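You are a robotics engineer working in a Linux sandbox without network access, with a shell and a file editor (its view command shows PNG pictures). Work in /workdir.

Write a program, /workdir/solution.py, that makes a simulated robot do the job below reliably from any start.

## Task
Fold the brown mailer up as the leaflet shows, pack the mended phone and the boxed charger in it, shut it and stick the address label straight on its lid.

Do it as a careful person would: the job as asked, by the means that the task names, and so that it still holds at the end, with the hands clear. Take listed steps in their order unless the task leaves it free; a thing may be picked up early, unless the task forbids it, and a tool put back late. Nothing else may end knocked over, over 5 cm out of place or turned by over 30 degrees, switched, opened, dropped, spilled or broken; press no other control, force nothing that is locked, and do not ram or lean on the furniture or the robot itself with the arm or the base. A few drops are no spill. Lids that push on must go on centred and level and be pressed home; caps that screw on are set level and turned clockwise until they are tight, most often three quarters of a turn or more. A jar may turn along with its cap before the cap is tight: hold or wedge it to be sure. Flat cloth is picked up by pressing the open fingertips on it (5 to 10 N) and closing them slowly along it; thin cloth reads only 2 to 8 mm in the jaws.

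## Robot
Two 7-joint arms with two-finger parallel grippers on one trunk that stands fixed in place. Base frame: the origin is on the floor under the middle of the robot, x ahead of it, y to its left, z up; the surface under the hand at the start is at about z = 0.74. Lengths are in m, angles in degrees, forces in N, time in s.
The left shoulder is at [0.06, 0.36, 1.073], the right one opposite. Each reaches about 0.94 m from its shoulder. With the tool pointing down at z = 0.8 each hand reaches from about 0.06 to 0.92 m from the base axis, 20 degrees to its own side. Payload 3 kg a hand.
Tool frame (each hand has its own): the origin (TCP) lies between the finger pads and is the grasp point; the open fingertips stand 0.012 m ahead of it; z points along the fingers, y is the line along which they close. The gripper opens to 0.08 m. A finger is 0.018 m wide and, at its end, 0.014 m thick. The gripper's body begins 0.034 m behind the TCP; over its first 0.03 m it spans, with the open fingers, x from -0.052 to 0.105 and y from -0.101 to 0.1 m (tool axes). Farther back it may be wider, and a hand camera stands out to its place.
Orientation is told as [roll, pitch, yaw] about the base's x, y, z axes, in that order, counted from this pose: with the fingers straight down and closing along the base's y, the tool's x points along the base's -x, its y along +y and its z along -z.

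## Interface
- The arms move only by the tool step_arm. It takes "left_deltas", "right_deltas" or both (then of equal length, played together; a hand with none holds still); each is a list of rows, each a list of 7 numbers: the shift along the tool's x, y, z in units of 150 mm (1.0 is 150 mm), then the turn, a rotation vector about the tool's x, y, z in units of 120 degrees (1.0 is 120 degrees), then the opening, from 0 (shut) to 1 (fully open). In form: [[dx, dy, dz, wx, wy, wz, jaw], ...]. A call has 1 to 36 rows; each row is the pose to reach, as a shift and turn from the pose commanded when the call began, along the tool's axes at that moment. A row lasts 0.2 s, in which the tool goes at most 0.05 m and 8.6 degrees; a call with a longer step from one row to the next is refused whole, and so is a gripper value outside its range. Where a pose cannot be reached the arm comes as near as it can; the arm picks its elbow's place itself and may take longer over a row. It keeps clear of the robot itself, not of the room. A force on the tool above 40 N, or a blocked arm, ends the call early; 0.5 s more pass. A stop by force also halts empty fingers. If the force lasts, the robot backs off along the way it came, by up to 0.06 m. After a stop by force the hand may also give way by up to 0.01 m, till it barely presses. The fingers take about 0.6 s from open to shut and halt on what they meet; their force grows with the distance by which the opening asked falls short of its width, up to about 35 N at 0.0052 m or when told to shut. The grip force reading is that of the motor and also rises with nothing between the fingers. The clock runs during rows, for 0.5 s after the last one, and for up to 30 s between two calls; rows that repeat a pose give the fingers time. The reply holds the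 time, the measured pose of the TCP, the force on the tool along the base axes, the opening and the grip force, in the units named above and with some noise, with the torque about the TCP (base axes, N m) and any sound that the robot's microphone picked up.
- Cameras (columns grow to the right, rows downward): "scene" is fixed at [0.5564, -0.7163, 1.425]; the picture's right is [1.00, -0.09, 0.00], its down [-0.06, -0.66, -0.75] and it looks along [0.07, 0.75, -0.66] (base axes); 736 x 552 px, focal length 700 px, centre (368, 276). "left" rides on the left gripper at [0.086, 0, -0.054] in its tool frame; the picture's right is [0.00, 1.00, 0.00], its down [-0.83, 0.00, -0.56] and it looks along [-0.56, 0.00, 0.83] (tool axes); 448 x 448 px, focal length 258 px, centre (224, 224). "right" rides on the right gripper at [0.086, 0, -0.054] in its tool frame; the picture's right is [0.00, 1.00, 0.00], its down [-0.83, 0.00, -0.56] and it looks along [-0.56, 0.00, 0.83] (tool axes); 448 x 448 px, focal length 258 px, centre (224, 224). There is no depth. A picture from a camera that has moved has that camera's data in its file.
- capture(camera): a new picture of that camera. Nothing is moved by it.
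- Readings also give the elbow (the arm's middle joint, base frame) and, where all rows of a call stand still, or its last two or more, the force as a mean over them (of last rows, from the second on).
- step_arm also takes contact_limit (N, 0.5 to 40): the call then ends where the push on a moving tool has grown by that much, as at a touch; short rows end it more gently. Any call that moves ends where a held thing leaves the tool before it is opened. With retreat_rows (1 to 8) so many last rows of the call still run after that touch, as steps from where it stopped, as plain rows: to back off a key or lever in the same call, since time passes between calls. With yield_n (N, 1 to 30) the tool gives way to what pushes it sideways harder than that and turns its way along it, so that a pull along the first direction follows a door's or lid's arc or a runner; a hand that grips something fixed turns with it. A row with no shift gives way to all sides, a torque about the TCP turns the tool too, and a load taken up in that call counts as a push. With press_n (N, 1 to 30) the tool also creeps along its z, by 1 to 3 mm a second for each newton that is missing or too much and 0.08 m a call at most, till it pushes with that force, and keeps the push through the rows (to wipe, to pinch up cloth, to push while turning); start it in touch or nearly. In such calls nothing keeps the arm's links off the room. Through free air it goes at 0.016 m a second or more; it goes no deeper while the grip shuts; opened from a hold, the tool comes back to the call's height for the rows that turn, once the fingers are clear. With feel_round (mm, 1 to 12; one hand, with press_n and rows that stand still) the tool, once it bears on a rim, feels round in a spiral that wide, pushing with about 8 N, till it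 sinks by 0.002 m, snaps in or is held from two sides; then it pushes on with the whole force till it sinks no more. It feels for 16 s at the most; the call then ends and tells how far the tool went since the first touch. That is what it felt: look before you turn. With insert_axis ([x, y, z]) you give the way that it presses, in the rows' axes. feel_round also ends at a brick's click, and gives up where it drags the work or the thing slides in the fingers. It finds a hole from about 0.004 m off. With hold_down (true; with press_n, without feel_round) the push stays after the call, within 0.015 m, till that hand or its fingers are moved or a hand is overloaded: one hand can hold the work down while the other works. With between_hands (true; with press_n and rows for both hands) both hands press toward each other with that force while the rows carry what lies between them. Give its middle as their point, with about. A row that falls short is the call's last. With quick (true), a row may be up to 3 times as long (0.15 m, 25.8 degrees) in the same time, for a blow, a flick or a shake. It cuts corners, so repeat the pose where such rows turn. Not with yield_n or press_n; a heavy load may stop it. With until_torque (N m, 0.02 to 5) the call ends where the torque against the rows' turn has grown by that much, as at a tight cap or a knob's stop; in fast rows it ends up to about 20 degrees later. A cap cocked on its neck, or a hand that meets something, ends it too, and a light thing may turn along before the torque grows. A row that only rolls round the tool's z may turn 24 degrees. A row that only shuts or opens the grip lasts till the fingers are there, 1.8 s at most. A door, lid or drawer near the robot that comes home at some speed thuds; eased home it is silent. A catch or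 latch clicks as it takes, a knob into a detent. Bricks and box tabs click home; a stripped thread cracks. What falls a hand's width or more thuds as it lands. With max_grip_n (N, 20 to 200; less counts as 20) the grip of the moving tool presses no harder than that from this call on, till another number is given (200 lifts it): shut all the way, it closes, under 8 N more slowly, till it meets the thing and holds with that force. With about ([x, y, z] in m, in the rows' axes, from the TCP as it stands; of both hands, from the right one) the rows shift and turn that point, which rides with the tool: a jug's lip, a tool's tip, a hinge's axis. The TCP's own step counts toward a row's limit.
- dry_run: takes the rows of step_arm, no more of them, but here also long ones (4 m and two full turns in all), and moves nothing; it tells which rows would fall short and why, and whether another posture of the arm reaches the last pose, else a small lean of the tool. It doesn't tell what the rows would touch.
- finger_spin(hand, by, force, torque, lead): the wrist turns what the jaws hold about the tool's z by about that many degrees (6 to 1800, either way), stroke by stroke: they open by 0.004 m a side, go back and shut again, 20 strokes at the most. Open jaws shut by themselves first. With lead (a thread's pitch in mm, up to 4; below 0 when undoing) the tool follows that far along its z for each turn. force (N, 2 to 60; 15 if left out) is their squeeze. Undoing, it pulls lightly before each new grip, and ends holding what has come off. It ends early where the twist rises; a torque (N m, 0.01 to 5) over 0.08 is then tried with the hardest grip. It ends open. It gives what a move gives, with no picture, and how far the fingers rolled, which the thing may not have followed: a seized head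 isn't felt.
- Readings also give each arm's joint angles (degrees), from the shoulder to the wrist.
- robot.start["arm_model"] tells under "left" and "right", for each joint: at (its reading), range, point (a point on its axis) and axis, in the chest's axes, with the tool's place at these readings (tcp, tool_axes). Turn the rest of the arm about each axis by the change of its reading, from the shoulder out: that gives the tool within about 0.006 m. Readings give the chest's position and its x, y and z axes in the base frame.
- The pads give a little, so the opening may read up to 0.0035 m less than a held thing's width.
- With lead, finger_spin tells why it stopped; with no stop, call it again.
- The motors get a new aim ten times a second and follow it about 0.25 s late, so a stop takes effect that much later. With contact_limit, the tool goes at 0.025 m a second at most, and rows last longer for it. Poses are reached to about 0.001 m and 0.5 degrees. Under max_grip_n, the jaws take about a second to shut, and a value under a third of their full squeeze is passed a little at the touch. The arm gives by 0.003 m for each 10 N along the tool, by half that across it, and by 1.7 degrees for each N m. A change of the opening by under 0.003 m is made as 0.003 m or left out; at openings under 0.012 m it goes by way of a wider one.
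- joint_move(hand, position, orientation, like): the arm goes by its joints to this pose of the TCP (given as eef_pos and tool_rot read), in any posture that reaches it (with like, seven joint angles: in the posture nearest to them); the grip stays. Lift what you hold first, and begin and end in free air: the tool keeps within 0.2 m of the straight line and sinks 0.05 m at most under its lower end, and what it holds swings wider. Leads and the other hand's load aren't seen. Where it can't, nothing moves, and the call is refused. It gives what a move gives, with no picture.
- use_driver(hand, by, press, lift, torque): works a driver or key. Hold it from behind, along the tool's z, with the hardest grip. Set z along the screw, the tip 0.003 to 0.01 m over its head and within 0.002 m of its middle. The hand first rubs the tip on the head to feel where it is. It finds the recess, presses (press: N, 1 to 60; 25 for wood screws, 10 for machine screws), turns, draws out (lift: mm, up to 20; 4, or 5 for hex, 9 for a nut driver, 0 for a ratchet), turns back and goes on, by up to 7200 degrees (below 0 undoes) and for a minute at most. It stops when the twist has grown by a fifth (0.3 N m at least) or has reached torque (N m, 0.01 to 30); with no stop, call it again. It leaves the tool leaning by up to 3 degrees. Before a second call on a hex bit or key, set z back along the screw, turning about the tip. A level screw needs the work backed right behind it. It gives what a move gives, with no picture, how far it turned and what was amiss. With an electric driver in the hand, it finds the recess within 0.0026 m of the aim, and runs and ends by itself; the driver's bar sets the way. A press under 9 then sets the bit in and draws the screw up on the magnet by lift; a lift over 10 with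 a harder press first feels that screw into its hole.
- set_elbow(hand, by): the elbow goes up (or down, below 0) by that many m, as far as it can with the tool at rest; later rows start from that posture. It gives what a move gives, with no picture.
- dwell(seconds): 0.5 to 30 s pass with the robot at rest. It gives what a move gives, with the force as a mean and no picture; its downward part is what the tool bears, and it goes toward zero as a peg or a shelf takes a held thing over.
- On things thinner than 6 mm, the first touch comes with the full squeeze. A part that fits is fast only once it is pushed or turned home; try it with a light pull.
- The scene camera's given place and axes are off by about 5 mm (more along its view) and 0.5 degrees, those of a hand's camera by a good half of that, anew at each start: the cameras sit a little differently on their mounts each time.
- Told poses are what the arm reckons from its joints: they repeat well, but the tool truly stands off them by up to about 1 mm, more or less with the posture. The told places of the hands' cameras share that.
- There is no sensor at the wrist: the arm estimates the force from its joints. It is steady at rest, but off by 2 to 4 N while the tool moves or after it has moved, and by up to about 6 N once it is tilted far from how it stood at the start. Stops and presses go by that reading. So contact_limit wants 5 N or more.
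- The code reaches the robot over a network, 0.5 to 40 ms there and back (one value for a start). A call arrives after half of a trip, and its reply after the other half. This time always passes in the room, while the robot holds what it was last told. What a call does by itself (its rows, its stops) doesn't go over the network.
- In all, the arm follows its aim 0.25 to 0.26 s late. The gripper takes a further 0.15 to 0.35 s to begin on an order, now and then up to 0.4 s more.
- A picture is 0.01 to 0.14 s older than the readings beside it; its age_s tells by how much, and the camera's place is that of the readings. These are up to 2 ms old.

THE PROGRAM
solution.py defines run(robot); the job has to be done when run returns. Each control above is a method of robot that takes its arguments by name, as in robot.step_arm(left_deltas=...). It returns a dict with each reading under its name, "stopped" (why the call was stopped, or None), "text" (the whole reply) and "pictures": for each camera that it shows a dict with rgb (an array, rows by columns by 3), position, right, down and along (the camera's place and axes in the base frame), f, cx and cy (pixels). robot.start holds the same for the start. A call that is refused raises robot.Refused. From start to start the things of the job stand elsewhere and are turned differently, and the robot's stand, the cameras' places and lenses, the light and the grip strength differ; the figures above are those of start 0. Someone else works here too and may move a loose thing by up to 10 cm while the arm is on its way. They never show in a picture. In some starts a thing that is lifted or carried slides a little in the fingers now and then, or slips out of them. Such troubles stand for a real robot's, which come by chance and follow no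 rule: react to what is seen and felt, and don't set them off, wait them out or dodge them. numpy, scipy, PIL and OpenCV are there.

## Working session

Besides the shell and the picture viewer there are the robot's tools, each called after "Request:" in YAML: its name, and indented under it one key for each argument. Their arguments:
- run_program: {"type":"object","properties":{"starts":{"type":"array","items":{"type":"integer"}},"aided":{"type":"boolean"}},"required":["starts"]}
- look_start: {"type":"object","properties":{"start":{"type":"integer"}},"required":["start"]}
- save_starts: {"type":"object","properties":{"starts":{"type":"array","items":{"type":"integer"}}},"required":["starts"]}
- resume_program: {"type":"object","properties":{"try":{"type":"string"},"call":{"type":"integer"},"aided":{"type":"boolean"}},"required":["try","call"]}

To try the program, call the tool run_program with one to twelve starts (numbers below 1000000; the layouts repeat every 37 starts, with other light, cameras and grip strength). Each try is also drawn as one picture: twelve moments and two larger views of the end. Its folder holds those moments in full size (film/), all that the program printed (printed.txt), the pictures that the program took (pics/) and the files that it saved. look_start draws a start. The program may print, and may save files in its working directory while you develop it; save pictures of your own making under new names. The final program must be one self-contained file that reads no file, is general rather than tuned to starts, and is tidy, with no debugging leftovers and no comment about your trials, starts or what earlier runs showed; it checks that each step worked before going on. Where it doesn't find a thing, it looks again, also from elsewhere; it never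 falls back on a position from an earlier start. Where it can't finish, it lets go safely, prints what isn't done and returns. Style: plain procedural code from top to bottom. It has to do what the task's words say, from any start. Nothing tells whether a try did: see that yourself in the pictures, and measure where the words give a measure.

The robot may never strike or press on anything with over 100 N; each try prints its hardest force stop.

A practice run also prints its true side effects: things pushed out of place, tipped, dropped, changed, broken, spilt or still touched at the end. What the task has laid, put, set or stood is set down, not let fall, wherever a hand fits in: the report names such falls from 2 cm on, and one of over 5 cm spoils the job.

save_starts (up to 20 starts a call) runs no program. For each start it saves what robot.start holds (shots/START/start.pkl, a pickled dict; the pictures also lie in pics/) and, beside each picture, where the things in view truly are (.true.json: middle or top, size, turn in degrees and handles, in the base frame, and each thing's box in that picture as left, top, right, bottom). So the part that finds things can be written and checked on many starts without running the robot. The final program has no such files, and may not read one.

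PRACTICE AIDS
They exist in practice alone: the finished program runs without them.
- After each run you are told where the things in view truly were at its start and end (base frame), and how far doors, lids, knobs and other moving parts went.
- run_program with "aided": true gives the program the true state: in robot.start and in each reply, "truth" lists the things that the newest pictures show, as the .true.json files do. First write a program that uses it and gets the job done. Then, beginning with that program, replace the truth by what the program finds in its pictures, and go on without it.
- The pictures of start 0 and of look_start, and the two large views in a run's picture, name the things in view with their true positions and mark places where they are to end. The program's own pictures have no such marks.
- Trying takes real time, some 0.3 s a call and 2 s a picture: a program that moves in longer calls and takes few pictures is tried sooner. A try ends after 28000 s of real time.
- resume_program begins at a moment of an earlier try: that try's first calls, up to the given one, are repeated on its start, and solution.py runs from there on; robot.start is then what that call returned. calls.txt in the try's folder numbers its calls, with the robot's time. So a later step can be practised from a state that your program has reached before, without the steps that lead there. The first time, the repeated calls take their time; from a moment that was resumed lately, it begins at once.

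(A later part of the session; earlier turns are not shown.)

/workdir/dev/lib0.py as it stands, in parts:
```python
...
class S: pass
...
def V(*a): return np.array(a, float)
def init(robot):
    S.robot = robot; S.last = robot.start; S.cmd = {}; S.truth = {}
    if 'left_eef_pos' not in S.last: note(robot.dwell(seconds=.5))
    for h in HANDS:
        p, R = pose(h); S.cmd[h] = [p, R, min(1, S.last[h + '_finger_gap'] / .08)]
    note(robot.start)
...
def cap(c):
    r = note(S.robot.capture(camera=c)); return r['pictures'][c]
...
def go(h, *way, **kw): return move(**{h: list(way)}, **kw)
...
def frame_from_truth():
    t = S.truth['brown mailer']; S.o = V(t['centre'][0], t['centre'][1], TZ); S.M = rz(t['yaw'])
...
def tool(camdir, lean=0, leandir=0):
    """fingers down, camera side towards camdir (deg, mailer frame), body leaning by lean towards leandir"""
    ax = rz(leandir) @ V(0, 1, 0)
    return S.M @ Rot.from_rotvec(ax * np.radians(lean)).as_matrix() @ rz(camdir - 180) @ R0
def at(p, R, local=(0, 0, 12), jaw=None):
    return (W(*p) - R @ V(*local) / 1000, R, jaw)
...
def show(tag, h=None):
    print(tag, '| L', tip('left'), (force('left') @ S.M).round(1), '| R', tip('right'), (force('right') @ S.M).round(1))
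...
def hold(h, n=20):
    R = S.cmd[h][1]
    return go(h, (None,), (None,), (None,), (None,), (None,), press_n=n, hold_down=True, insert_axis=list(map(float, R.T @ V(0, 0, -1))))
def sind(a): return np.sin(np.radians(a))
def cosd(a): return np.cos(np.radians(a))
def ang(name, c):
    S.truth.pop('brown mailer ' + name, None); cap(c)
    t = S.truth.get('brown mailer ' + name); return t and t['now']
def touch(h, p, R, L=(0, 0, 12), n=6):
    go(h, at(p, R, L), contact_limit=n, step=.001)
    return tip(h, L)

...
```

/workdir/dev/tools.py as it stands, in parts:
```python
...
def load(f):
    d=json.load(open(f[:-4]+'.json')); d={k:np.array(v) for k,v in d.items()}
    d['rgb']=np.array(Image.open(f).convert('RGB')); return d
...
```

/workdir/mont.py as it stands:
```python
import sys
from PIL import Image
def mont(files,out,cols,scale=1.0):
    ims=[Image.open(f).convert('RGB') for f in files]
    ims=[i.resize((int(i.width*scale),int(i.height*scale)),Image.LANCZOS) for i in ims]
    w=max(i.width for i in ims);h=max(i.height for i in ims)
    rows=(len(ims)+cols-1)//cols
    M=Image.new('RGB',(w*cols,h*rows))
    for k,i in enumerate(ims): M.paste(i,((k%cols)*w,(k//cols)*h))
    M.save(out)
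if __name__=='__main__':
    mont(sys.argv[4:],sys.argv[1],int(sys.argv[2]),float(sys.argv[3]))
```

```bash
cd /workdir; ls; ls runs | tail -5; cat dev/lib0.py
```

```text
dev
mont.py
pics
runs
shots
solution.py
start0
view
011_start2
012_start2
013_start2
014_start2
015_start2
import numpy as np, cv2, time, pickle
from scipy.spatial.transform import Rotation as Rot
np.set_printoptions(precision=4, suppress=True, linewidth=200)
R0 = np.diag([-1., 1., -1.])
HANDS = ('left', 'right')
class S: pass
def rpy(r, p, y): return Rot.from_euler('xyz', [r, p, y], degrees=True).as_matrix() @ R0
def rx(a): return Rot.from_euler('x', a, degrees=True).as_matrix()
def ry(a): return Rot.from_euler('y', a, degrees=True).as_matrix()
def rz(a): return Rot.from_euler('z', a, degrees=True).as_matrix()
def V(*a): return np.array(a, float)
def init(robot):
    S.robot = robot; S.last = robot.start; S.cmd = {}; S.truth = {}
    if 'left_eef_pos' not in S.last: note(robot.dwell(seconds=.5))
    for h in HANDS:
        p, R = pose(h); S.cmd[h] = [p, R, min(1, S.last[h + '_finger_gap'] / .08)]
    note(robot.start)
def note(r):
    S.last = {**S.last, **r}
    for t in (r.get('truth') or []): S.truth[t['name']] = t
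    return r
def pose(h): return np.array(S.last[h + '_eef_pos']), rpy(*S.last[h + '_tool_rot'])
def force(h): return np.array(S.last[h + '_wrist_force'])
def cap(c):
    r = note(S.robot.capture(camera=c)); return r['pictures'][c]
def dense(h, way, step, turn):
    p, R, j = S.cmd[h]; out = []
    for w in way:
        q = p if w[0] is None else np.array(w[0], float)
        Q = R if len(w) < 2 or w[1] is None else w[1]
        k = j if len(w) < 3 or w[2] is None else w[2]
        rv = Rot.from_matrix(R.T @ Q).as_rotvec()
        n = max(1, int(np.ceil(max(np.linalg.norm(q - p) / step, np.degrees(np.linalg.norm(rv)) / turn) - 1e-6)))
        for i in range(1, n + 1):
            out.append((p + (q - p) * i / n, R @ Rot.from_rotvec(rv * i / n).as_matrix(), k))
        p, R, j = q, Q, k
    return out
def move(left=None, right=None, step=.04, turn=8., **kw):
    paths = {h: dense(h, w, step, turn) for h, w in (('left', left), ('right', right)) if w}
    n = max(len(p) for p in paths.values())
    for p in paths.values(): p += [p[-1]] * (n - len(p))
    for a in range(0, n, 36):
        args = {}
        for h, path in paths.items():
            p, R, _ = S.cmd[h]
            args[h + '_deltas'] = [[*map(float, R.T @ (q - p) / .15), *map(float, np.degrees(Rot.from_matrix(R.T @ Q).as_rotvec()) / 120), float(k)] for q, Q, k in path[a:a + 36]]
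        r = note(S.robot.step_arm(**args, **kw))
        for h, path in paths.items():
            S.cmd[h] = list(path[a:a + 36][-1])
            p, R = pose(h)
            if r['stopped'] or kw.get('press_n') or np.linalg.norm(p - S.cmd[h][0]) > .012:
                if not r['stopped'] and not kw.get('press_n'): print('SHORT', h, p - S.cmd[h][0], extra(r))
                S.cmd[h][:2] = p, R
        if r['stopped']:
            if 'as much as was asked' not in r['stopped']: print('STOP', r['stopped'][:170])
            break
    return r
def go(h, *way, **kw): return move(**{h: list(way)}, **kw)
def angles():
    return ' '.join(f"{''.join(w[0] for w in n.split()[2:]) + n.split()[-1][1]}={t['now']:.0f}" for n, t in sorted(S.truth.items()) if 'moves' in t and 'mailer' in n)
TZ = .74
def frame_from_truth():
    t = S.truth['brown mailer']; S.o = V(t['centre'][0], t['centre'][1], TZ); S.M = rz(t['yaw'])
def W(x, y, z): return S.o + S.M @ V(x, y, z) / 1000
def B(p): return (p - S.o) @ S.M * 1000
def tool(camdir, lean=0, leandir=0):
    """fingers down, camera side towards camdir (deg, mailer frame), body leaning by lean towards leandir"""
    ax = rz(leandir) @ V(0, 1, 0)
    return S.M @ Rot.from_rotvec(ax * np.radians(lean)).as_matrix() @ rz(camdir - 180) @ R0
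def at(p, R, local=(0, 0, 12), jaw=None):
    return (W(*p) - R @ V(*local) / 1000, R, jaw)
def tip(h, local=(0, 0, 12)):
    p, R = pose(h); return B(p + R @ V(*local) / 1000).round(1)
def show(tag, h=None):
    print(tag, '| L', tip('left'), (force('left') @ S.M).round(1), '| R', tip('right'), (force('right') @ S.M).round(1))
def look(c='scene'):
    old = dict(S.truth); S.truth = {}; cap(c)
    m = S.truth.get('brown mailer')
    print('   ', angles(), '| mailer', m and (B(V(*m['centre'])).round(0), m['yaw'], m['tilt']))
    S.truth = {**old, **S.truth}
def hold(h, n=20):
    R = S.cmd[h][1]
    return go(h, (None,), (None,), (None,), (None,), (None,), press_n=n, hold_down=True, insert_axis=list(map(float, R.T @ V(0, 0, -1))))
def sind(a): return np.sin(np.radians(a))
def cosd(a): return np.cos(np.radians(a))
def ang(name, c):
    S.truth.pop('brown mailer ' + name, None); cap(c)
    t = S.truth.get('brown mailer ' + name); return t and t['now']
def touch(h, p, R, L=(0, 0, 12), n=6):
    go(h, at(p, R, L), contact_limit=n, step=.001)
    return tip(h, L)

def extra(r):
    return [l for l in r['text'].split('\n') if not any(k in l for k in ('clock:', '_eef_pos', '_tool_rot', '_wrist_force', '_ft_torque', '_finger_', '_joint angles', '_elbow', 'chest ', 'joints allow'))]
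```

```bash
cd /workdir; cat dev/e4.py; cat dev/tools.py; cat runs/014_start2/calls.txt | head -80; python3 -c "
import json;d=json.load(open('shots/2/pics/000_scene.true.json')) if __import__('os').path.exists('shots/2/pics/000_scene.true.json') else None;print(json.dumps(d)[:3000])"; ls shots/2 shots/2/pics
```

```text
def run(robot):
    init(robot); cap('right'); frame_from_truth()
    RR = tool(0, 0, 0)
    L = (0, 13, 12) if (RR[:, 1] @ S.M[:, 1]) > 0 else (0, -13, 12)
    X = 65
    go('right', at((X, -116, 2), RR, L), step=.01)
    rest = ang("front wall", "right"); print(rest)
    for A in (60, 90, 105, 120, 135, 150):
        drop = min(10, 58 * sind(rest))
        def pt(a):
            r = 58 - 3 * max(0, min(1, (75 - a) / 30))
            if a <= 90: return (X, -51.5 - r * cosd(a) - 1.5 * sind(a), 1.5 + r * sind(a) - drop)
            r = 58 - drop
            return (X, -51.5 - r * cosd(a) - 1.5 * sind(a), 1.5 + r * sind(a) - 1.5 * cosd(a))
        aa = np.linspace(rest, A, 12)
        p0 = V(*pt(rest)) - V(0, 8, 0)
        go('right', at(p0, RR, L), step=.01)
        go('right', *[at(pt(a), RR, L) for a in aa]); show(f'to {A}: {ang("front wall", "right")}')
        if A == 105:
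            robot.dwell(seconds=20); note(robot.dwell(seconds=1)); show('dwelt')
        go('right', *[at(V(*pt(a)) - V(0, 3, 0) * (A - a) / 20, RR, L) for a in aa[::-1]], at(p0, RR, L))
        rest = ang("front wall", "right"); print('   rest', rest)
    robot.dwell(seconds=30); print(ang("front wall", "right"))
import json,numpy as np,cv2
from PIL import Image
def load(f):
    d=json.load(open(f[:-4]+'.json')); d={k:np.array(v) for k,v in d.items()}
    d['rgb']=np.array(Image.open(f).convert('RGB')); return d
def proj(c,P):
    q=P-c['position']; z=q@c['along']
    return np.stack([c['cx']+c['f']*(q@c['right'])/z, c['cy']+c['f']*(q@c['down'])/z],-1)
def rect(c,o,ex,ey,xs,ys):
    X,Y=np.meshgrid(xs,ys); P=o+X[...,None]*ex+Y[...,None]*ey
    u=proj(c,P).astype(np.float32)-.5
    return cv2.remap(c['rgb'],u[...,0],u[...,1],cv2.INTER_CUBIC)
1 3.0 s step_arm
2 4.1 s step_arm
3 7.1 s step_arm
4 8.7 s step_arm
5 9.8 s step_arm
6 12.1 s step_arm
7 13.4 s step_arm
8 15.1 s step_arm
9 15.1 s capture
10 17.0 s step_arm
11 17.0 s capture
12 18.6 s step_arm
13 21.1 s step_arm
14 21.1 s capture
15 22.2 s step_arm
16 22.2 s capture
17 23.5 s step_arm
18 23.5 s capture
19 25.4 s step_arm
20 25.5 s capture
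21 27.6 s step_arm
22 27.6 s capture
23 30.3 s step_arm
24 30.3 s capture
25 33.2 s step_arm
26 33.2 s capture
27 36.5 s step_arm
28 36.5 s capture
29 40.1 s step_arm
30 40.1 s capture
31 44.1 s step_arm
32 44.1 s capture
33 48.3 s step_arm
34 48.3 s capture
35 52.8 s step_arm
36 52.8 s capture
37 57.5 s step_arm
38 57.5 s capture
{"time_s": 0.0, "things": [{"name": "brown mailer", "centre": [0.515, -0.114, 0.741], "size": [0.181, 0.103, 0.003], "yaw": -87.0, "tilt": 0, "foot_top_z": [0.74, 0.743], "box": [344, 283, 440, 361]}, {"name": "mended phone", "centre": [0.464, 0.164, 0.748], "size": [0.05, 0.118, 0.017], "yaw": -140.0, "tilt": 0, "foot_top_z": [0.74, 0.757], "box": [318, 408, 375, 494]}, {"name": "brown mailer inside", "top": [0.519, -0.114, 0.743], "size": [0.137, 0.076], "yaw": -87.0}, {"name": "boxed charger", "centre": [0.675, 0.098, 0.749], "size": [0.052, 0.074, 0.019], "yaw": -34.0, "tilt": 0, "foot_top_z": [0.74, 0.759], "box": [210, 344, 271, 391]}, {"name": "address label", "centre": [0.684, -0.37, 0.815], "size": [0.058, 0.076, 0.0], "yaw": -94.0, "tilt": 0, "foot_top_z": [0.815, 0.816], "box": [346, 189, 392, 208]}, {"name": "brown mailer right inner wall", "centre": [0.524, -0.298, 0.741], "handles": [[0.525, -0.319, 0.741]], "moves": "turns", "axis": [-1.0, -0.05, 0.0], "pivot": [0.523, -0.269, 0.741], "now": -0.0, "shut_open": [90.0, 0.0], "box": [399, 252, 455, 278]}, {"name": "brown mailer right wall top", "centre": [0.522, -0.266, 0.741], "moves": "turns", "axis": [-1.0, -0.05, 0.0], "pivot": [0.522, -0.263, 0.741], "now": -0.0, "shut_open": [90.0, 0.0], "box": [398, 266, 448, 279]}, {"name": "brown mailer right outer wall", "centre": [0.521, -0.234, 0.741], "moves": "turns", "axis": [-1.0, -0.05, 0.0], "pivot": [0.519, -0.205, 0.741], "now":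 -0.0, "shut_open": [90.0, 0.0], "box": [386, 267, 450, 296]}, {"name": "label feeder", "centre": [0.729, -0.374, 0.777], "size": [0.12, 0.118, 0.075], "yaw": -94.0, "tilt": 0, "foot_top_z": [0.74, 0.815], "box": [311, 178, 387, 242]}, {"name": "brown mailer right back ear", "centre": [0.599, -0.22, 0.741], "handles": [[0.596, -0.237, 0.741]], "moves": "turns", "axis": [-1.0, -0.05, 0.0], "pivot": [0.6, -0.198, 0.741], "now": 0.0, "shut_open": [90.0, 0.0], "box": [357, 266, 392, 284]}, {"name": "keypad", "centre": [0.615, 0.37, 0.756], "size": [0.036, 0.046, 0.008], "yaw": -90.0, "tilt": 0, "foot_top_z": [0.752, 0.76], "box": [111, 512, 165, 552]}, {"name": "brown mailer right front ear", "centre": [0.441, -0.228, 0.741], "handles": [[0.446, -0.244, 0.741]], "moves": "turns", "axis": [-1.0, -0.05, 0.0], "pivot": [0.438, -0.205, 0.741], "now": -0.0, "shut_open": [90.0, 0.0], "box": [441, 284, 472, 304]}, {"name": "brown mailer right lid wing", "centre": [0.68, -0.207, 0.741], "handles": [[0.691, -0.226, 0.741]], "moves": "turns", "axis": [-1.0, -0.05, 0.0], "pivot": [0.677, -0.186, 0.741], "now": 0.0, "shut_open": [90.0, 0.0], "box": [310, 258, 354, 279]}, {"name": "brown mailer left lid wing", "centre": [0.67, -0.006, 0.741], "handles": [[0.679, 0.014, 0.741]], "moves": "turns", "axis": [1.0, 0.05, 0.0], "pivot": [0.669, -0.027, 0.741], "now": 0.0, "shut_open": [90.0, 0.0], "box": [259, 317, 313, 343]}, {"name": "brown mailer left inner wall", "centre": [0.507, 0.07, 0.741], "handles": [[0.506, 0.09, 0.741]]
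shots/2:
pics
start.pkl

shots/2/pics:
000_left.json
000_left.png
000_left.true.json
000_right.json
000_right.png
000_right.true.json
000_scene.json
000_scene.png
000_scene.true.json
```

View /workdir/start0/pics/000_scene.png

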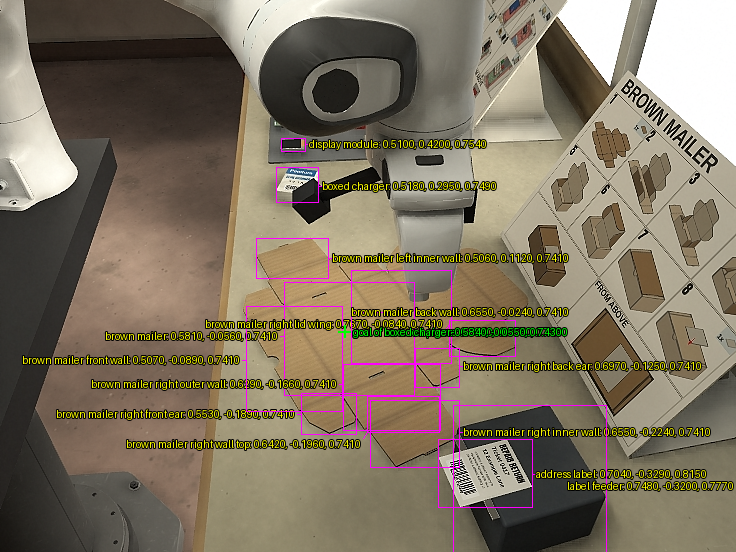

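```bash
cd /workdir; ls view; ls pics | head -30; ls runs/014_start2 runs/014_start2/film; cat dev/e3.py; cat runs/014_start2/printed.txt | head -60
```

```text
a.png
b.png
runs/014_start2:
calls.txt
film
film.png
pics
printed.txt
solution.py

runs/014_start2/film:
00_0s.png
01_7s.png
02_13s.png
03_13s.png
04_19s.png
05_25s.png
06_33s.png
07_40s.png
08_48s.png
09_48s.png
10_58s.png
11_58s.png
def run(robot):
    init(robot); frame_from_truth()
    # right hand vertical, left camera looks at it from the side
    cam = V(.086, 0, -.054); al = V(-.5628, 0, .8266)
    def camat(p, d, dist, up=V(0,0,1)):
        d = d / np.linalg.norm(d)
        yy = np.cross(up, d); yy /= np.linalg.norm(yy)
        best = None
        for s in (1, -1):
            y = s * yy; dn = np.cross(d, y)
            C = np.c_[y, dn, d]; Ct = np.c_[V(0,1,0), np.cross(al, V(0,1,0)), al]
            R = C @ Ct.T
            if best is None or R[2, 2] < best[2, 2]: best = R
        return (p - d * dist - best @ cam, best, 1)
    P = V(.5, -.1, .95)
    go('right', (P, rpy(0, 0, 90), 0))
    go('left', camat(P + V(0, 0, .02), V(0, -1, 0), .16)); print(S.last['text'][:300]); cap('left')
    go('right', (P, rpy(0, 0, 90), .5), (None,), (None,)); cap('left')
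    go('right', (P, rpy(0, 0, 0), 0)); cap('left')
    go('right', (P + V(0, -.1, -.05), rpy(0, 0, 0), 0)); cap('left')
    go('right', (P + V(0, -.1, -.05), rpy(0, 0, 90), 1)); cap('left')
    print(S.last['text'])
hold | L [-56.7   0.5   5.8] [-7.6 -7.7 28.3] | R [  59.5 -135.6  120.5] [-0.2 -0.2 -0.2]
table | L [-56.6   0.6   5.8] [-6.8 -7.1 26.1] | R [  64.8 -129.7    0.6] [-1.2  0.8 -0.3]
in | L [-56.3   1.1   5.4] [-8.3 -8.1 28.5] | R [  66.2 -120.3    0.7] [ 0.6 -7.1  0.3]
arc 22.9 | L [-55.8   3.2   5.6] [-4.  -1.2 25. ] | R [  67.7 -111.1   23.9] [ 3.2 -9.3 -3.6]
4.8
in | L [-55.7   3.2   5.6] [-3.8 -1.6 25.4] | R [  65.5 -116.4    1.1] [-1.3 -4.7 -1.9]
arc 35.9 | L [-55.5   3.6   5.4] [-3.2 -0.5 26.6] | R [  66.5 -102.    30.5] [  2.6 -13.6  -0.2]
to 50: 26.5 | L [-55.6   5.6   5.9] [-1.9  2.7 24.9] | R [ 67.7 -98.1  22.1] [  6.3 -15.2   1. ]
   rest 12.4
to 70: 12.4 | L [-55.4   5.5   5.8] [-1.4  1.5 27.4] | R [ 65.5 -79.1  32.9] [-0.4 -1.1 -2.9]
   rest 12.3
to 90: 12.3 | L [-55.3   5.3   5.8] [-2.2  1.2 27.8] | R [ 65.2 -64.2  45.6] [-0.9 -1.3 -1.5]
   rest 12.3
to 105: 12.2 | L [-55.2   5.2   5.8] [-1.6  0.8 28. ] | R [ 65.7 -52.8  43.7] [-0.6 -2.1 -0.8]
   rest 12.2
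to 120: 12.2 | L [-55.1   5.    5.8] [-1.5  1.  27.7] | R [ 64.9 -42.   39.6] [-1.3 -0.4 -0.9]
   rest 12.2
to 135: 12.2 | L [-54.8   4.9   5.7] [-1.5  0.5 28. ] | R [ 65.4 -32.8  32.3] [ 0.2 -2.2 -0.5]
   rest 12.2
```

```bash
cd /workdir; for d in runs/*; do echo $d $(ls $d/pics 2>/dev/null | grep png | wc -l); done; ls runs/00[1-6]*/pics | head -80
```

```text
runs/003_start0 11
runs/004_start2 10
runs/005_start2 3
runs/006_start2 8
runs/007_start2 9
runs/008_start2 9
runs/009_start2 14
runs/010_start2 5
runs/011_start2 14
runs/012_start2 14
runs/013_start2 19
runs/014_start2 18
runs/015_start2 15
runs/003_start0/pics:
000_left.json
000_left.png
000_right.json
000_right.png
000_scene.json
000_scene.png
003_right.json
003_right.png
005_right.json
005_right.png
008_right.json
008_right.png
010_right.json
010_right.png
012_right.json
012_right.png
015_right.json
015_right.png
019_left.json
019_left.png
020_scene.json
020_scene.png

runs/004_start2/pics:
000_left.json
000_left.png
000_right.json
000_right.png
000_scene.json
000_scene.png
015_right.json
015_right.png
017_right.json
017_right.png
019_right.json
019_right.png
022_right.json
022_right.png
024_right.json
024_right.png
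026_right.json
026_right.png
027_scene.json
027_scene.png

runs/005_start2/pics:
000_left.json
000_left.png
000_right.json
000_right.png
000_scene.json
000_scene.png

runs/006_start2/pics:
000_left.json
000_left.png
000_right.json
000_right.png
000_scene.json
000_scene.png
004_left.json
004_left.png
006_left.json
006_left.png
008_left.json
008_left.png
011_left.json
011_left.png
013_left.json
013_left.png
```

```bash
cd /workdir; python3 mont.py view/a.png 4 1 runs/003_start0/pics/0{03,05,08,10,12,15}_right.png runs/003_start0/pics/019_left.png runs/003_start0/pics/000_right.png; python3 mont.py view/b.png 3 1 runs/006_start2/pics/0{04,06,08,11,13}_left.png
```

```text
(no output)
```

View /workdir/view/a.png

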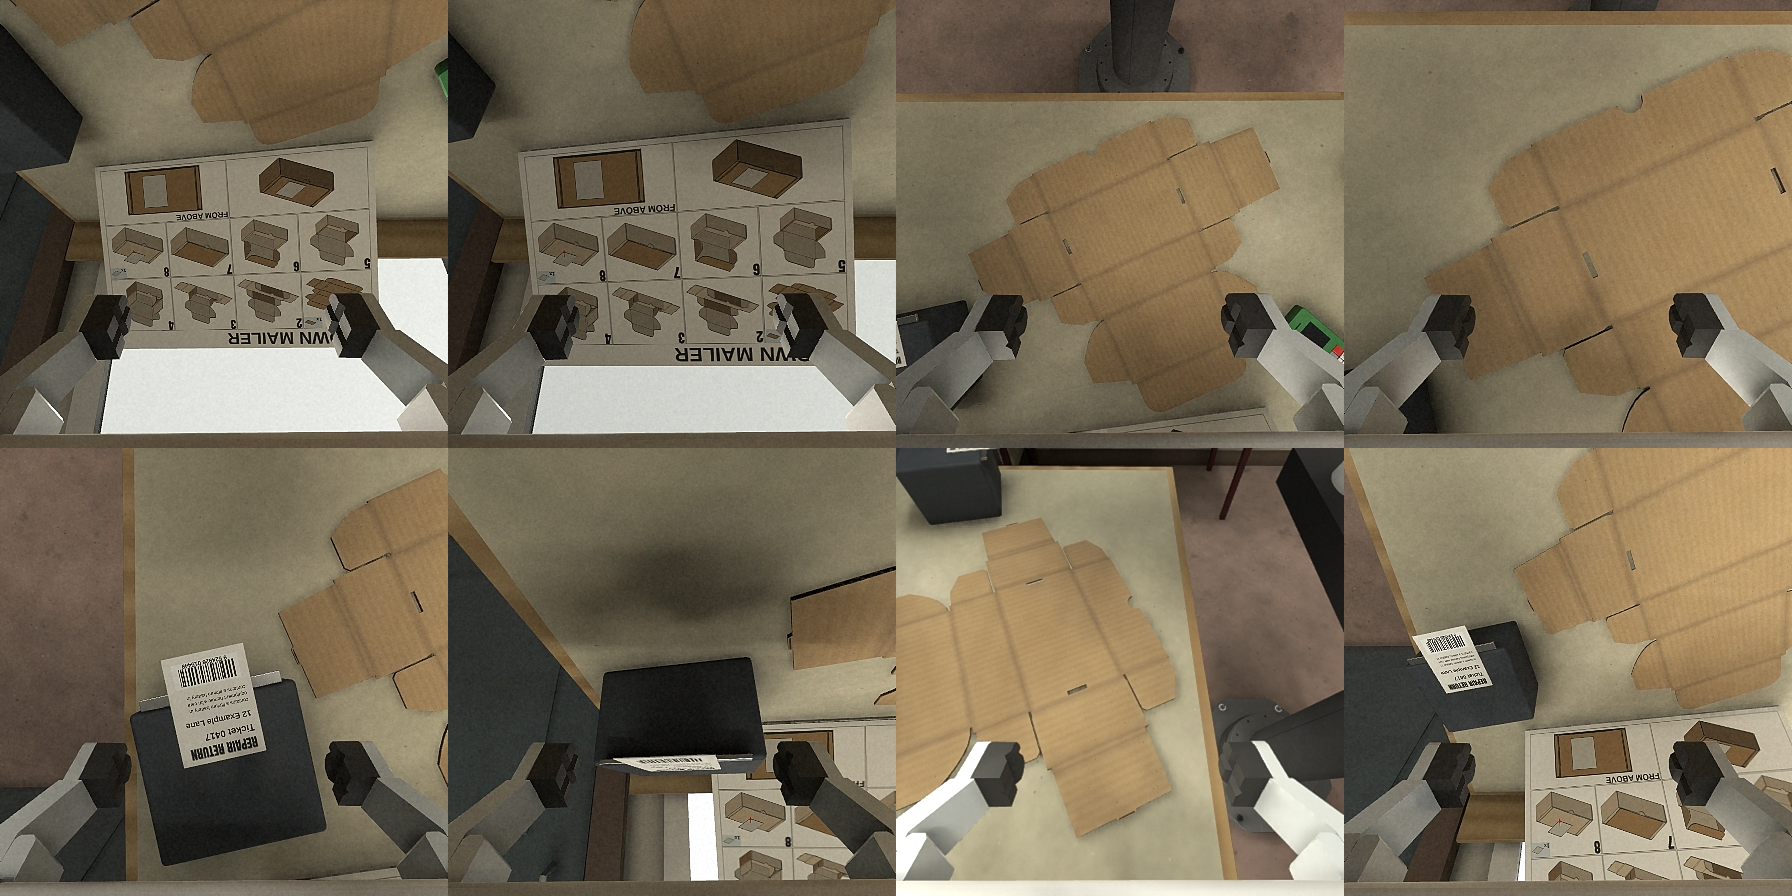

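View /workdir/view/b.png

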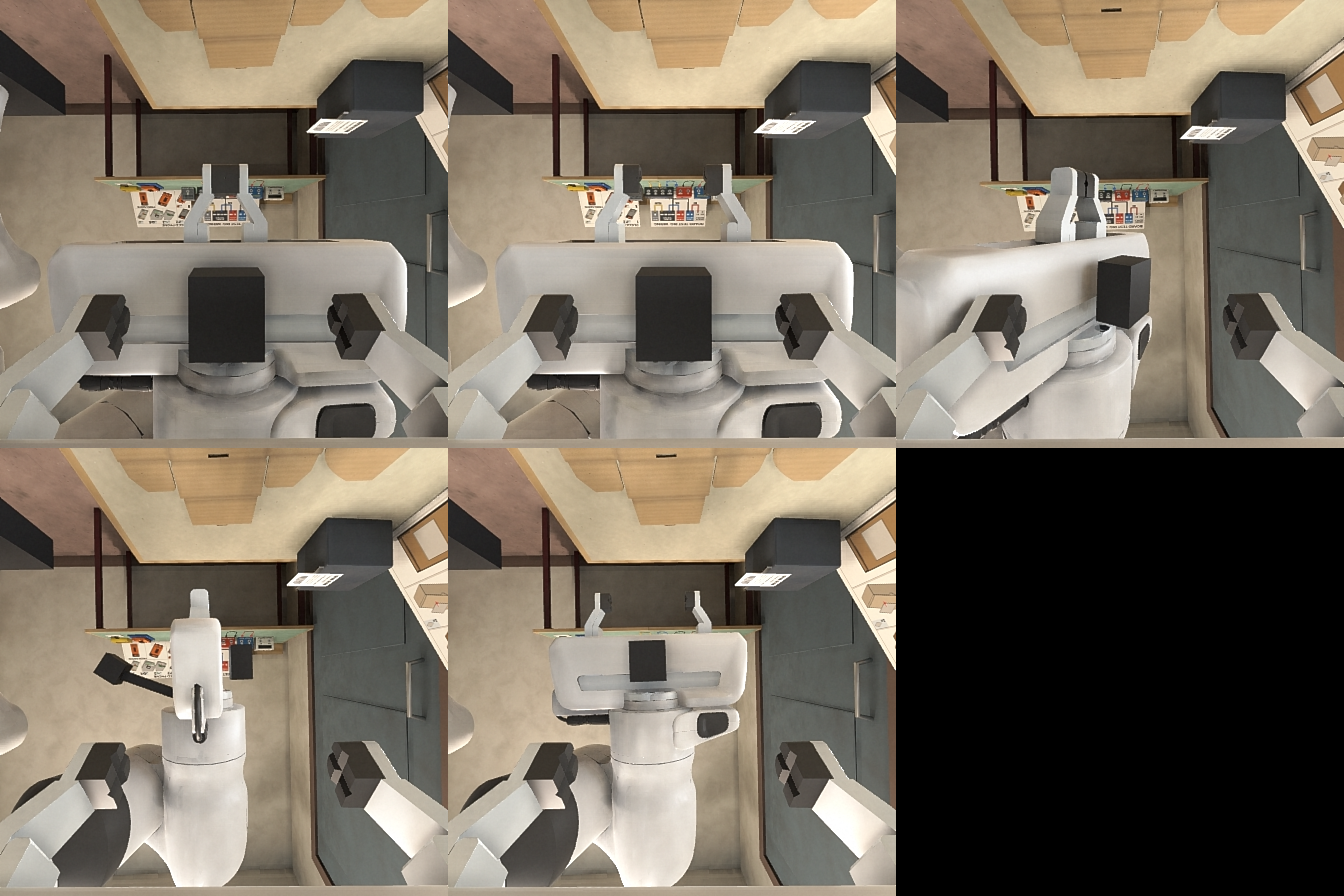

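```bash
cd /workdir; cat runs/015_start2/printed.txt | head -30; cat runs/015_start2/calls.txt | awk '{printf "%s:%s ", $1, substr($4,1,3)}'; sed -n '/^def run/,$p' runs/014_start2/solution.py
```

```text
12.3
to 60: 49.2 | L [-54.2  -1.2   5.8] [-0.5  3.7 27.4] | R [ 66.4 -99.6  36.2] [  2.1 -12.1  -5.8]
   rest 19.9
to 90: 54.5 | L [-56.    4.3   7.6] [-2.2 14.1 28.2] | R [ 68.4 -73.4  45.4] [  8.4 -18.3  -2.8]
   rest 23.1
to 105: 22.9 | L [-54.9  -0.1   5.4] [-2.4  5.8 26.9] | R [ 65.4 -54.2  47.6] [-0.4 -1.7 -1.3]
dwelt | L [-54.7  -1.2   5.5] [-2.   3.8 27. ] | R [ 65.4 -54.4  47.6] [-0.5 -1.8 -1.3]
   rest 22.8
to 120: 22.8 | L [-54.6  -1.4   5.5] [-2.1  3.2 27.1] | R [ 64.7 -42.6  42.7] [-0.  -1.2 -0.3]
   rest 22.7
to 135: 22.7 | L [-54.5  -1.6   5.5] [-2.   2.7 27.4] | R [ 65.7 -32.6  35.7] [-0.2 -1.2 -0.8]
   rest 22.7
to 150: 22.7 | L [-54.2  -1.9   5.6] [-2.1  2.3 27.3] | R [ 64.7 -24.7  26.1] [-0.5 -1.9 -0.4]
   rest 22.7
22.6
1:ste 2:ste 3:ste 4:ste 5:ste 6:ste 7:ste 8:ste 9:cap 10:ste 11:cap 12:ste 13:ste 14:cap 15:ste 16:cap 17:ste 18:cap 19:ste 20:cap 21:ste 22:ste 23:cap 24:ste 25:cap 26:ste 27:ste 28:cap 29:ste 30:cap 31:ste 32:ste 33:cap 34:dwe 35:dwe 36:ste 37:cap 38:ste 39:ste 40:cap 41:ste 42:cap 43:ste 44:ste 45:cap 46:ste 47:cap 48:ste 49:ste 50:cap 51:ste 52:cap 53:dwe 54:cap def run(robot):
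    init(robot); frame_from_truth()
    RL = tool(180, 18, 180); RR = tool(0, 0, 0)
    move(left=[at((-70, 5, 100), RL, jaw=1)], right=[at((60, -135, 120), RR, jaw=0)])
    go('left', at((-65, 0, 10), RL, (9, 0, 12)))
    touch('left', (-65, 0, -5), RL, (9, 0, 12), n=8)
    hold('left', 27); show('hold')
    L = (0, 13, 12) if (RR[:, 1] @ S.M[:, 1]) > 0 else (0, -13, 12)
    X = 65
    go('right', at((X, -116, 6), RR, L))
    z = touch('right', (X, -116, -5), RR, L)[2] + .3; show('table')
    go('right', at((X, -105, z), RR, L), step=.003); show('in')
    arc = [at((X, -51.5 - (53.5 - a / 8) * cosd(a), z + (53.5 - a / 8) * sind(a)), RR, L) for a in range(5, 31, 5)]
    go('right', *arc); show(f'arc {ang("front wall", "right")}')
    go('right', *[at((X, -51.5 - 55 * cosd(a), z + 53 * sind(a)), RR, L) for a in range(25, 4, -5)], at((X, -116, z + 3), RR, L), at((X, -116, z + .5), RR, L), step=.01); print(ang("front wall", "right"))
    go('right', at((X, -103, z + .5), RR, L), step=.003); show('in')
    go('right', *[at((X, -49.5 - (53.5 - a / 6) * cosd(a), z + (53.5 - a / 6) * sind(a)), RR, L) for a in range(4, 41, 4)]); show(f'arc {ang("front wall", "right")}')
    for A in (50, 70, 90, 105, 120, 135):
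        pts = [at((X, -51.5 - 44 * cosd(a), 1.5 + 44 * sind(a) - max(0, min(12, (90 - a) / 2))), RR, L) for a in range(40, A + 1, 5)]
        go('right', *pts); show(f'to {A}: {ang("front wall", "right")}')
        go('right', *pts[::-1], at((X, -112, 15), RR, L)); print(f'   rest {ang("front wall", "right")}')
```

```bash
cd /workdir; cat > dev/e5.py <<'EOF'
def sync():
    S.truth.pop('brown mailer', None)
    for c in ('right', 'left', 'scene'):
        cap(c)
        if 'brown mailer' in S.truth: break
    frame_from_truth()
def run(robot):
    init(robot); sync()
    go('left', (S.cmd['left'][0] + V(0, 0, .02),)); go('right', (S.cmd['right'][0] + V(-.02, 0, .03),))
    sync()
    RL = tool(180, 20, 180); RR = tool(0, 0, 0)
    go('left', at((-50, 5, 15), RL, (9, 0, 12), 1))
    touch('left', (-50, 5, -5), RL, (9, 0, 12), n=8); hold('left', 27); show('hold')
    L = (0, 13, 12) if (RR[:, 1] @ S.M[:, 1]) > 0 else (0, -13, 12)
    X = 40
    rest = ang("front wall", "right"); print(rest)
    for A in (60, 75, 90, 105, 120, 135, 150, 165, 175):
        sync(); RR = tool(0, 0, 0)
        if A == 105:
            go('left', (S.cmd['left'][0] + V(0, 0, .02),)); go('left', at((-50, 85, 15), RL, (9, 0, 12), 1))
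            touch('left', (-50, 85, -5), RL, (9, 0, 12), n=8); hold('left', 27); show('hold')
        drop = min(8, 58 * sind(rest) - 3)
        def pt(a):
            r = 58 - 2 * max(0, min(1, (60 - a) / 30))
            if a <= 90: return (X, -51.5 - r * cosd(a) - 1.5 * sind(a), 1.5 + r * sind(a) - drop)
            r = 58 - drop
            return (X, -51.5 - r * cosd(a) - 1.5 * sind(a), 1.5 + r * sind(a) - 1.5 * cosd(a))
        aa = np.linspace(rest, A, 14)
        p0 = V(*pt(rest)) - V(0, 8, 0)
        go('right', at(p0, RR, L), step=.01)
        go('right', *[at(pt(a), RR, L) for a in aa]); show(f'to {A}: {ang("front wall", "right")}')
        go('right', *[at(V(*pt(a)) - V(0, 3, 0) * (A - a) / 20, RR, L) for a in aa[::-1]], at(p0, RR, L))
        rest = ang("front wall", "right"); print('   rest', rest)
    robot.dwell(seconds=30); print(ang("front wall", "right"))
EOF
cat dev/lib0.py dev/e5.py > solution.py
```

```text
(no output)
```

Request:
resume_program:
  try: "015_start2"
  call: 30
  aided: true

```text
start 2: the program ran to its end; ended at 154 s after 68 calls; force stops 1, the hardest at 40 N; side effects: parcel is still touched; parcel back is still touched; parcel front is still touched; picture: runs/016_start2/film.png
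truly, at the start (base frame, m): brown mailer middle [0.515, -0.114, 0.741], turned -87.0 degrees; mended phone middle [0.464, 0.164, 0.748], turned -140.0 degrees; brown mailer inside top [0.519, -0.114, 0.743], turned -87.0 degrees; boxed charger middle [0.675, 0.098, 0.749], turned -34.0 degrees; address label middle [0.684, -0.37, 0.815], turned -94.0 degrees; brown mailer right inner wall middle [0.524, -0.298, 0.741], turned to -0.0 degrees (shut 90.0, open 0.0); brown mailer right wall top middle [0.522, -0.266, 0.741], turned to -0.0 degrees (shut 90.0, open 0.0); brown mailer right outer wall middle [0.521, -0.234, 0.741], turned to -0.0 degrees (shut 90.0, open 0.0); label feeder middle [0.729, -0.374, 0.777], turned -94.0 degrees; brown mailer right back ear middle [0.599, -0.22, 0.741], turned to 0.0 degrees (shut 90.0, open 0.0); keypad middle [0.615, 0.37, 0.756], turned -90.0 degrees; brown mailer right front ear middle [0.441, -0.228, 0.741], turned to -0.0 degrees (shut 90.0, open 0.0); brown mailer right lid wing middle [0.68, -0.207, 0.741], turned to 0.0 degrees (shut 90.0, open 0.0); brown mailer left lid wing middle [0.67, -0.006, 0.741], turned to 0.0 degrees (shut 90.0, open 0.0); brown mailer left inner wall middle [0.507, 0.07, 0.741], turned to -0.0 degrees (shut 90.0, open 0.0); brown mailer left back ear middle [0.589, -0.001, 0.741], turned to 0.0 degrees (shut 90.0, open 0.0)
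truly, at the end (base frame, m): brown mailer middle [0.583, -0.076, 0.741], turned -47.0 degrees; mended phone middle [0.457, 0.173, 0.748], turned -144.0 degrees; brown mailer inside top [0.586, -0.073, 0.743], turned -47.0 degrees; boxed charger middle [0.656, 0.173, 0.749], turned -84.0 degrees; brown mailer back wall middle [0.643, -0.021, 0.741], turned to -0.0 degrees (shut 90.0, open 0.0); brown mailer front wall middle [0.559, -0.098, 0.763], turned to 131.5 degrees (shut 90.0, open 0.0); brown mailer right front ear middle [0.623, -0.183, 0.771], turned to -36.5 degrees (shut 90.0, open 0.0); brown mailer left back ear middle [0.567, 0.059, 0.742], turned to 1.0 degrees (shut 90.0, open 0.0); brown mailer right outer wall middle [0.664, -0.164, 0.742], turned to 0.1 degrees (shut 90.0, open 0.0); brown mailer lid middle [0.701, 0.032, 0.741], turned to 0.0 degrees (shut 90.0, open 0.0); brown mailer left outer wall middle [0.502, 0.013, 0.742], turned to 0.1 degrees (shut 90.0, open 0.0); brown mailer right wall top middle [0.686, -0.188, 0.742], turned to -0.1 degrees (shut 90.0, open 0.0); brown mailer left front ear middle [0.48, -0.027, 0.771], turned to -36.5 degrees (shut 90.0, open 0.0); brown mailer right back ear middle [0.716, -0.103, 0.742], turned to 0.2 degrees (shut 90.0, open 0.0); brown mailer left lid wing middle [0.633, 0.107, 0.742], turned to 0.7 degrees (shut 90.0, open 0.0); brown mailer left wall top middle [0.48, 0.037, 0.742], turned to 0.1 degrees (shut 90.0, open 0.0)
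truly, parts that move: brown mailer right inner wall turns from 90 (shut) to 0 (open) degrees: -0 at the start, -0 to -0 on the way, -0 at the end; brown mailer right wall top turns from 90 (shut) to 0 (open) degrees: -0 at the start, -0.1 to -0 on the way, -0.1 at the end; brown mailer right outer wall turns from 90 (shut) to 0 (open) degrees: -0 at the start, -0 to 0.4 on the way, 0.1 at the end; brown mailer right back ear turns from 90 (shut) to 0 (open) degrees: 0 at the start, 0 to 0.2 on the way, 0.2 at the end; brown mailer right front ear turns from 90 (shut) to 0 (open) degrees: -0 at the start, -74.1 to -0 on the way, -36.5 at the end; brown mailer right lid wing turns from 90 (shut) to 0 (open) degrees: 0 at the start, 0 to 0.1 on the way, 0.1 at the end; brown mailer left lid wing turns from 90 (shut) to 0 (open) degrees: 0 at the start, 0 to 2.3 on the way, 0.7 at the end; brown mailer left inner wall turns from 90 (shut) to 0 (open) degrees: -0 at the start, -0.1 to -0 on the way, -0 at the end
SHORT left [-0.0082 -0.0006 -0.0148] []
hold | L [-41.7   5.4   5.8] [-9.9 -8.3 27.8] | R [  49.7 -155.5   40. ] [-1.2  0.5 -0.9]
21.4
to 60: 50.1 | L [-40.4   7.8   5.7] [-6.6 -3.6 26.9] | R [ 40.7 -97.7  41.7] [ 2.3 -8.1 -8.6]
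   rest 25.9
to 75: 51.4 | L [-42.9  12.4   7.4] [-4.1  7.9 27.9] | R [ 42.1 -88.   46. ] [  6.2 -20.6  -4.5]
   rest 25.5
to 90: 53.4 | L [-44.6  11.4   8.7] [-6.7 16.6 29. ] | R [ 44.9 -75.1  47.7] [ 10.3 -24.2  -4.1]
   rest 23.5
SHORT left [ 0.0005 -0.0001 -0.0137] []
hold | L [-41.7  83.7   5.6] [-10.   -9.1  28.3] | R [  27.7 -138.4   19. ] [-1.8 -0.9 -1.1]
STOP stopped in row 3 (left hand): the force on the tool passed its limit at 40 N (the readings are from after the stop); the commanded pose is now the measured one
to 105: 26.4 | L [-40.4  86.2   6.4] [-1.8 -0.7  3.5] | R [  41.5 -118.6   17.6] [-0.9  1.   1.1]
   rest 28.6
to 120: 109.7 | L [-31.9  62.9   6.2] [-0.7  3.4  3.7] | R [ 39.9 -40.6  48.4] [ 1.2 -6.1  4.8]
   rest 54.7
to 135: 123.2 | L [-29.6  59.9   6.3] [-2.4  4.8  4.9] | R [ 39.2 -29.4  42.1] [-0.3 -5.6 10.5]
   rest 62.1
to 150: 140.4 | L [-19.9  55.8   6.1] [-1.2  1.5  3.7] | R [ 39.2 -21.3  32.8] [ 0.6 -4.3 10. ]
   rest 130.3
to 165: 156.0 | L [-14.9  53.5   6.1] [-1.2  0.8  3. ] | R [ 39.8 -15.8  22.3] [-0.1 -4.7 13.4]
   rest 131.2
to 175: 160.0 | L [-15.4  51.2   6. ] [-0.1  1.8  1.1] | R [ 40.2 -15.8  17.8] [ -3.5 -15.2  25.5]
   rest 131.6
131.5
```

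```bash
cd /workdir; ls runs/016_start2/film; python3 mont.py view/a.png 4 1 $(ls runs/016_start2/pics/*_right.png | tail -12)
```

```text
00_22s.png
01_28s.png
02_40s.png
03_46s.png
04_62s.png
05_69s.png
06_83s.png
07_91s.png
08_107s.png
09_115s.png
10_154s.png
11_154s.png
```

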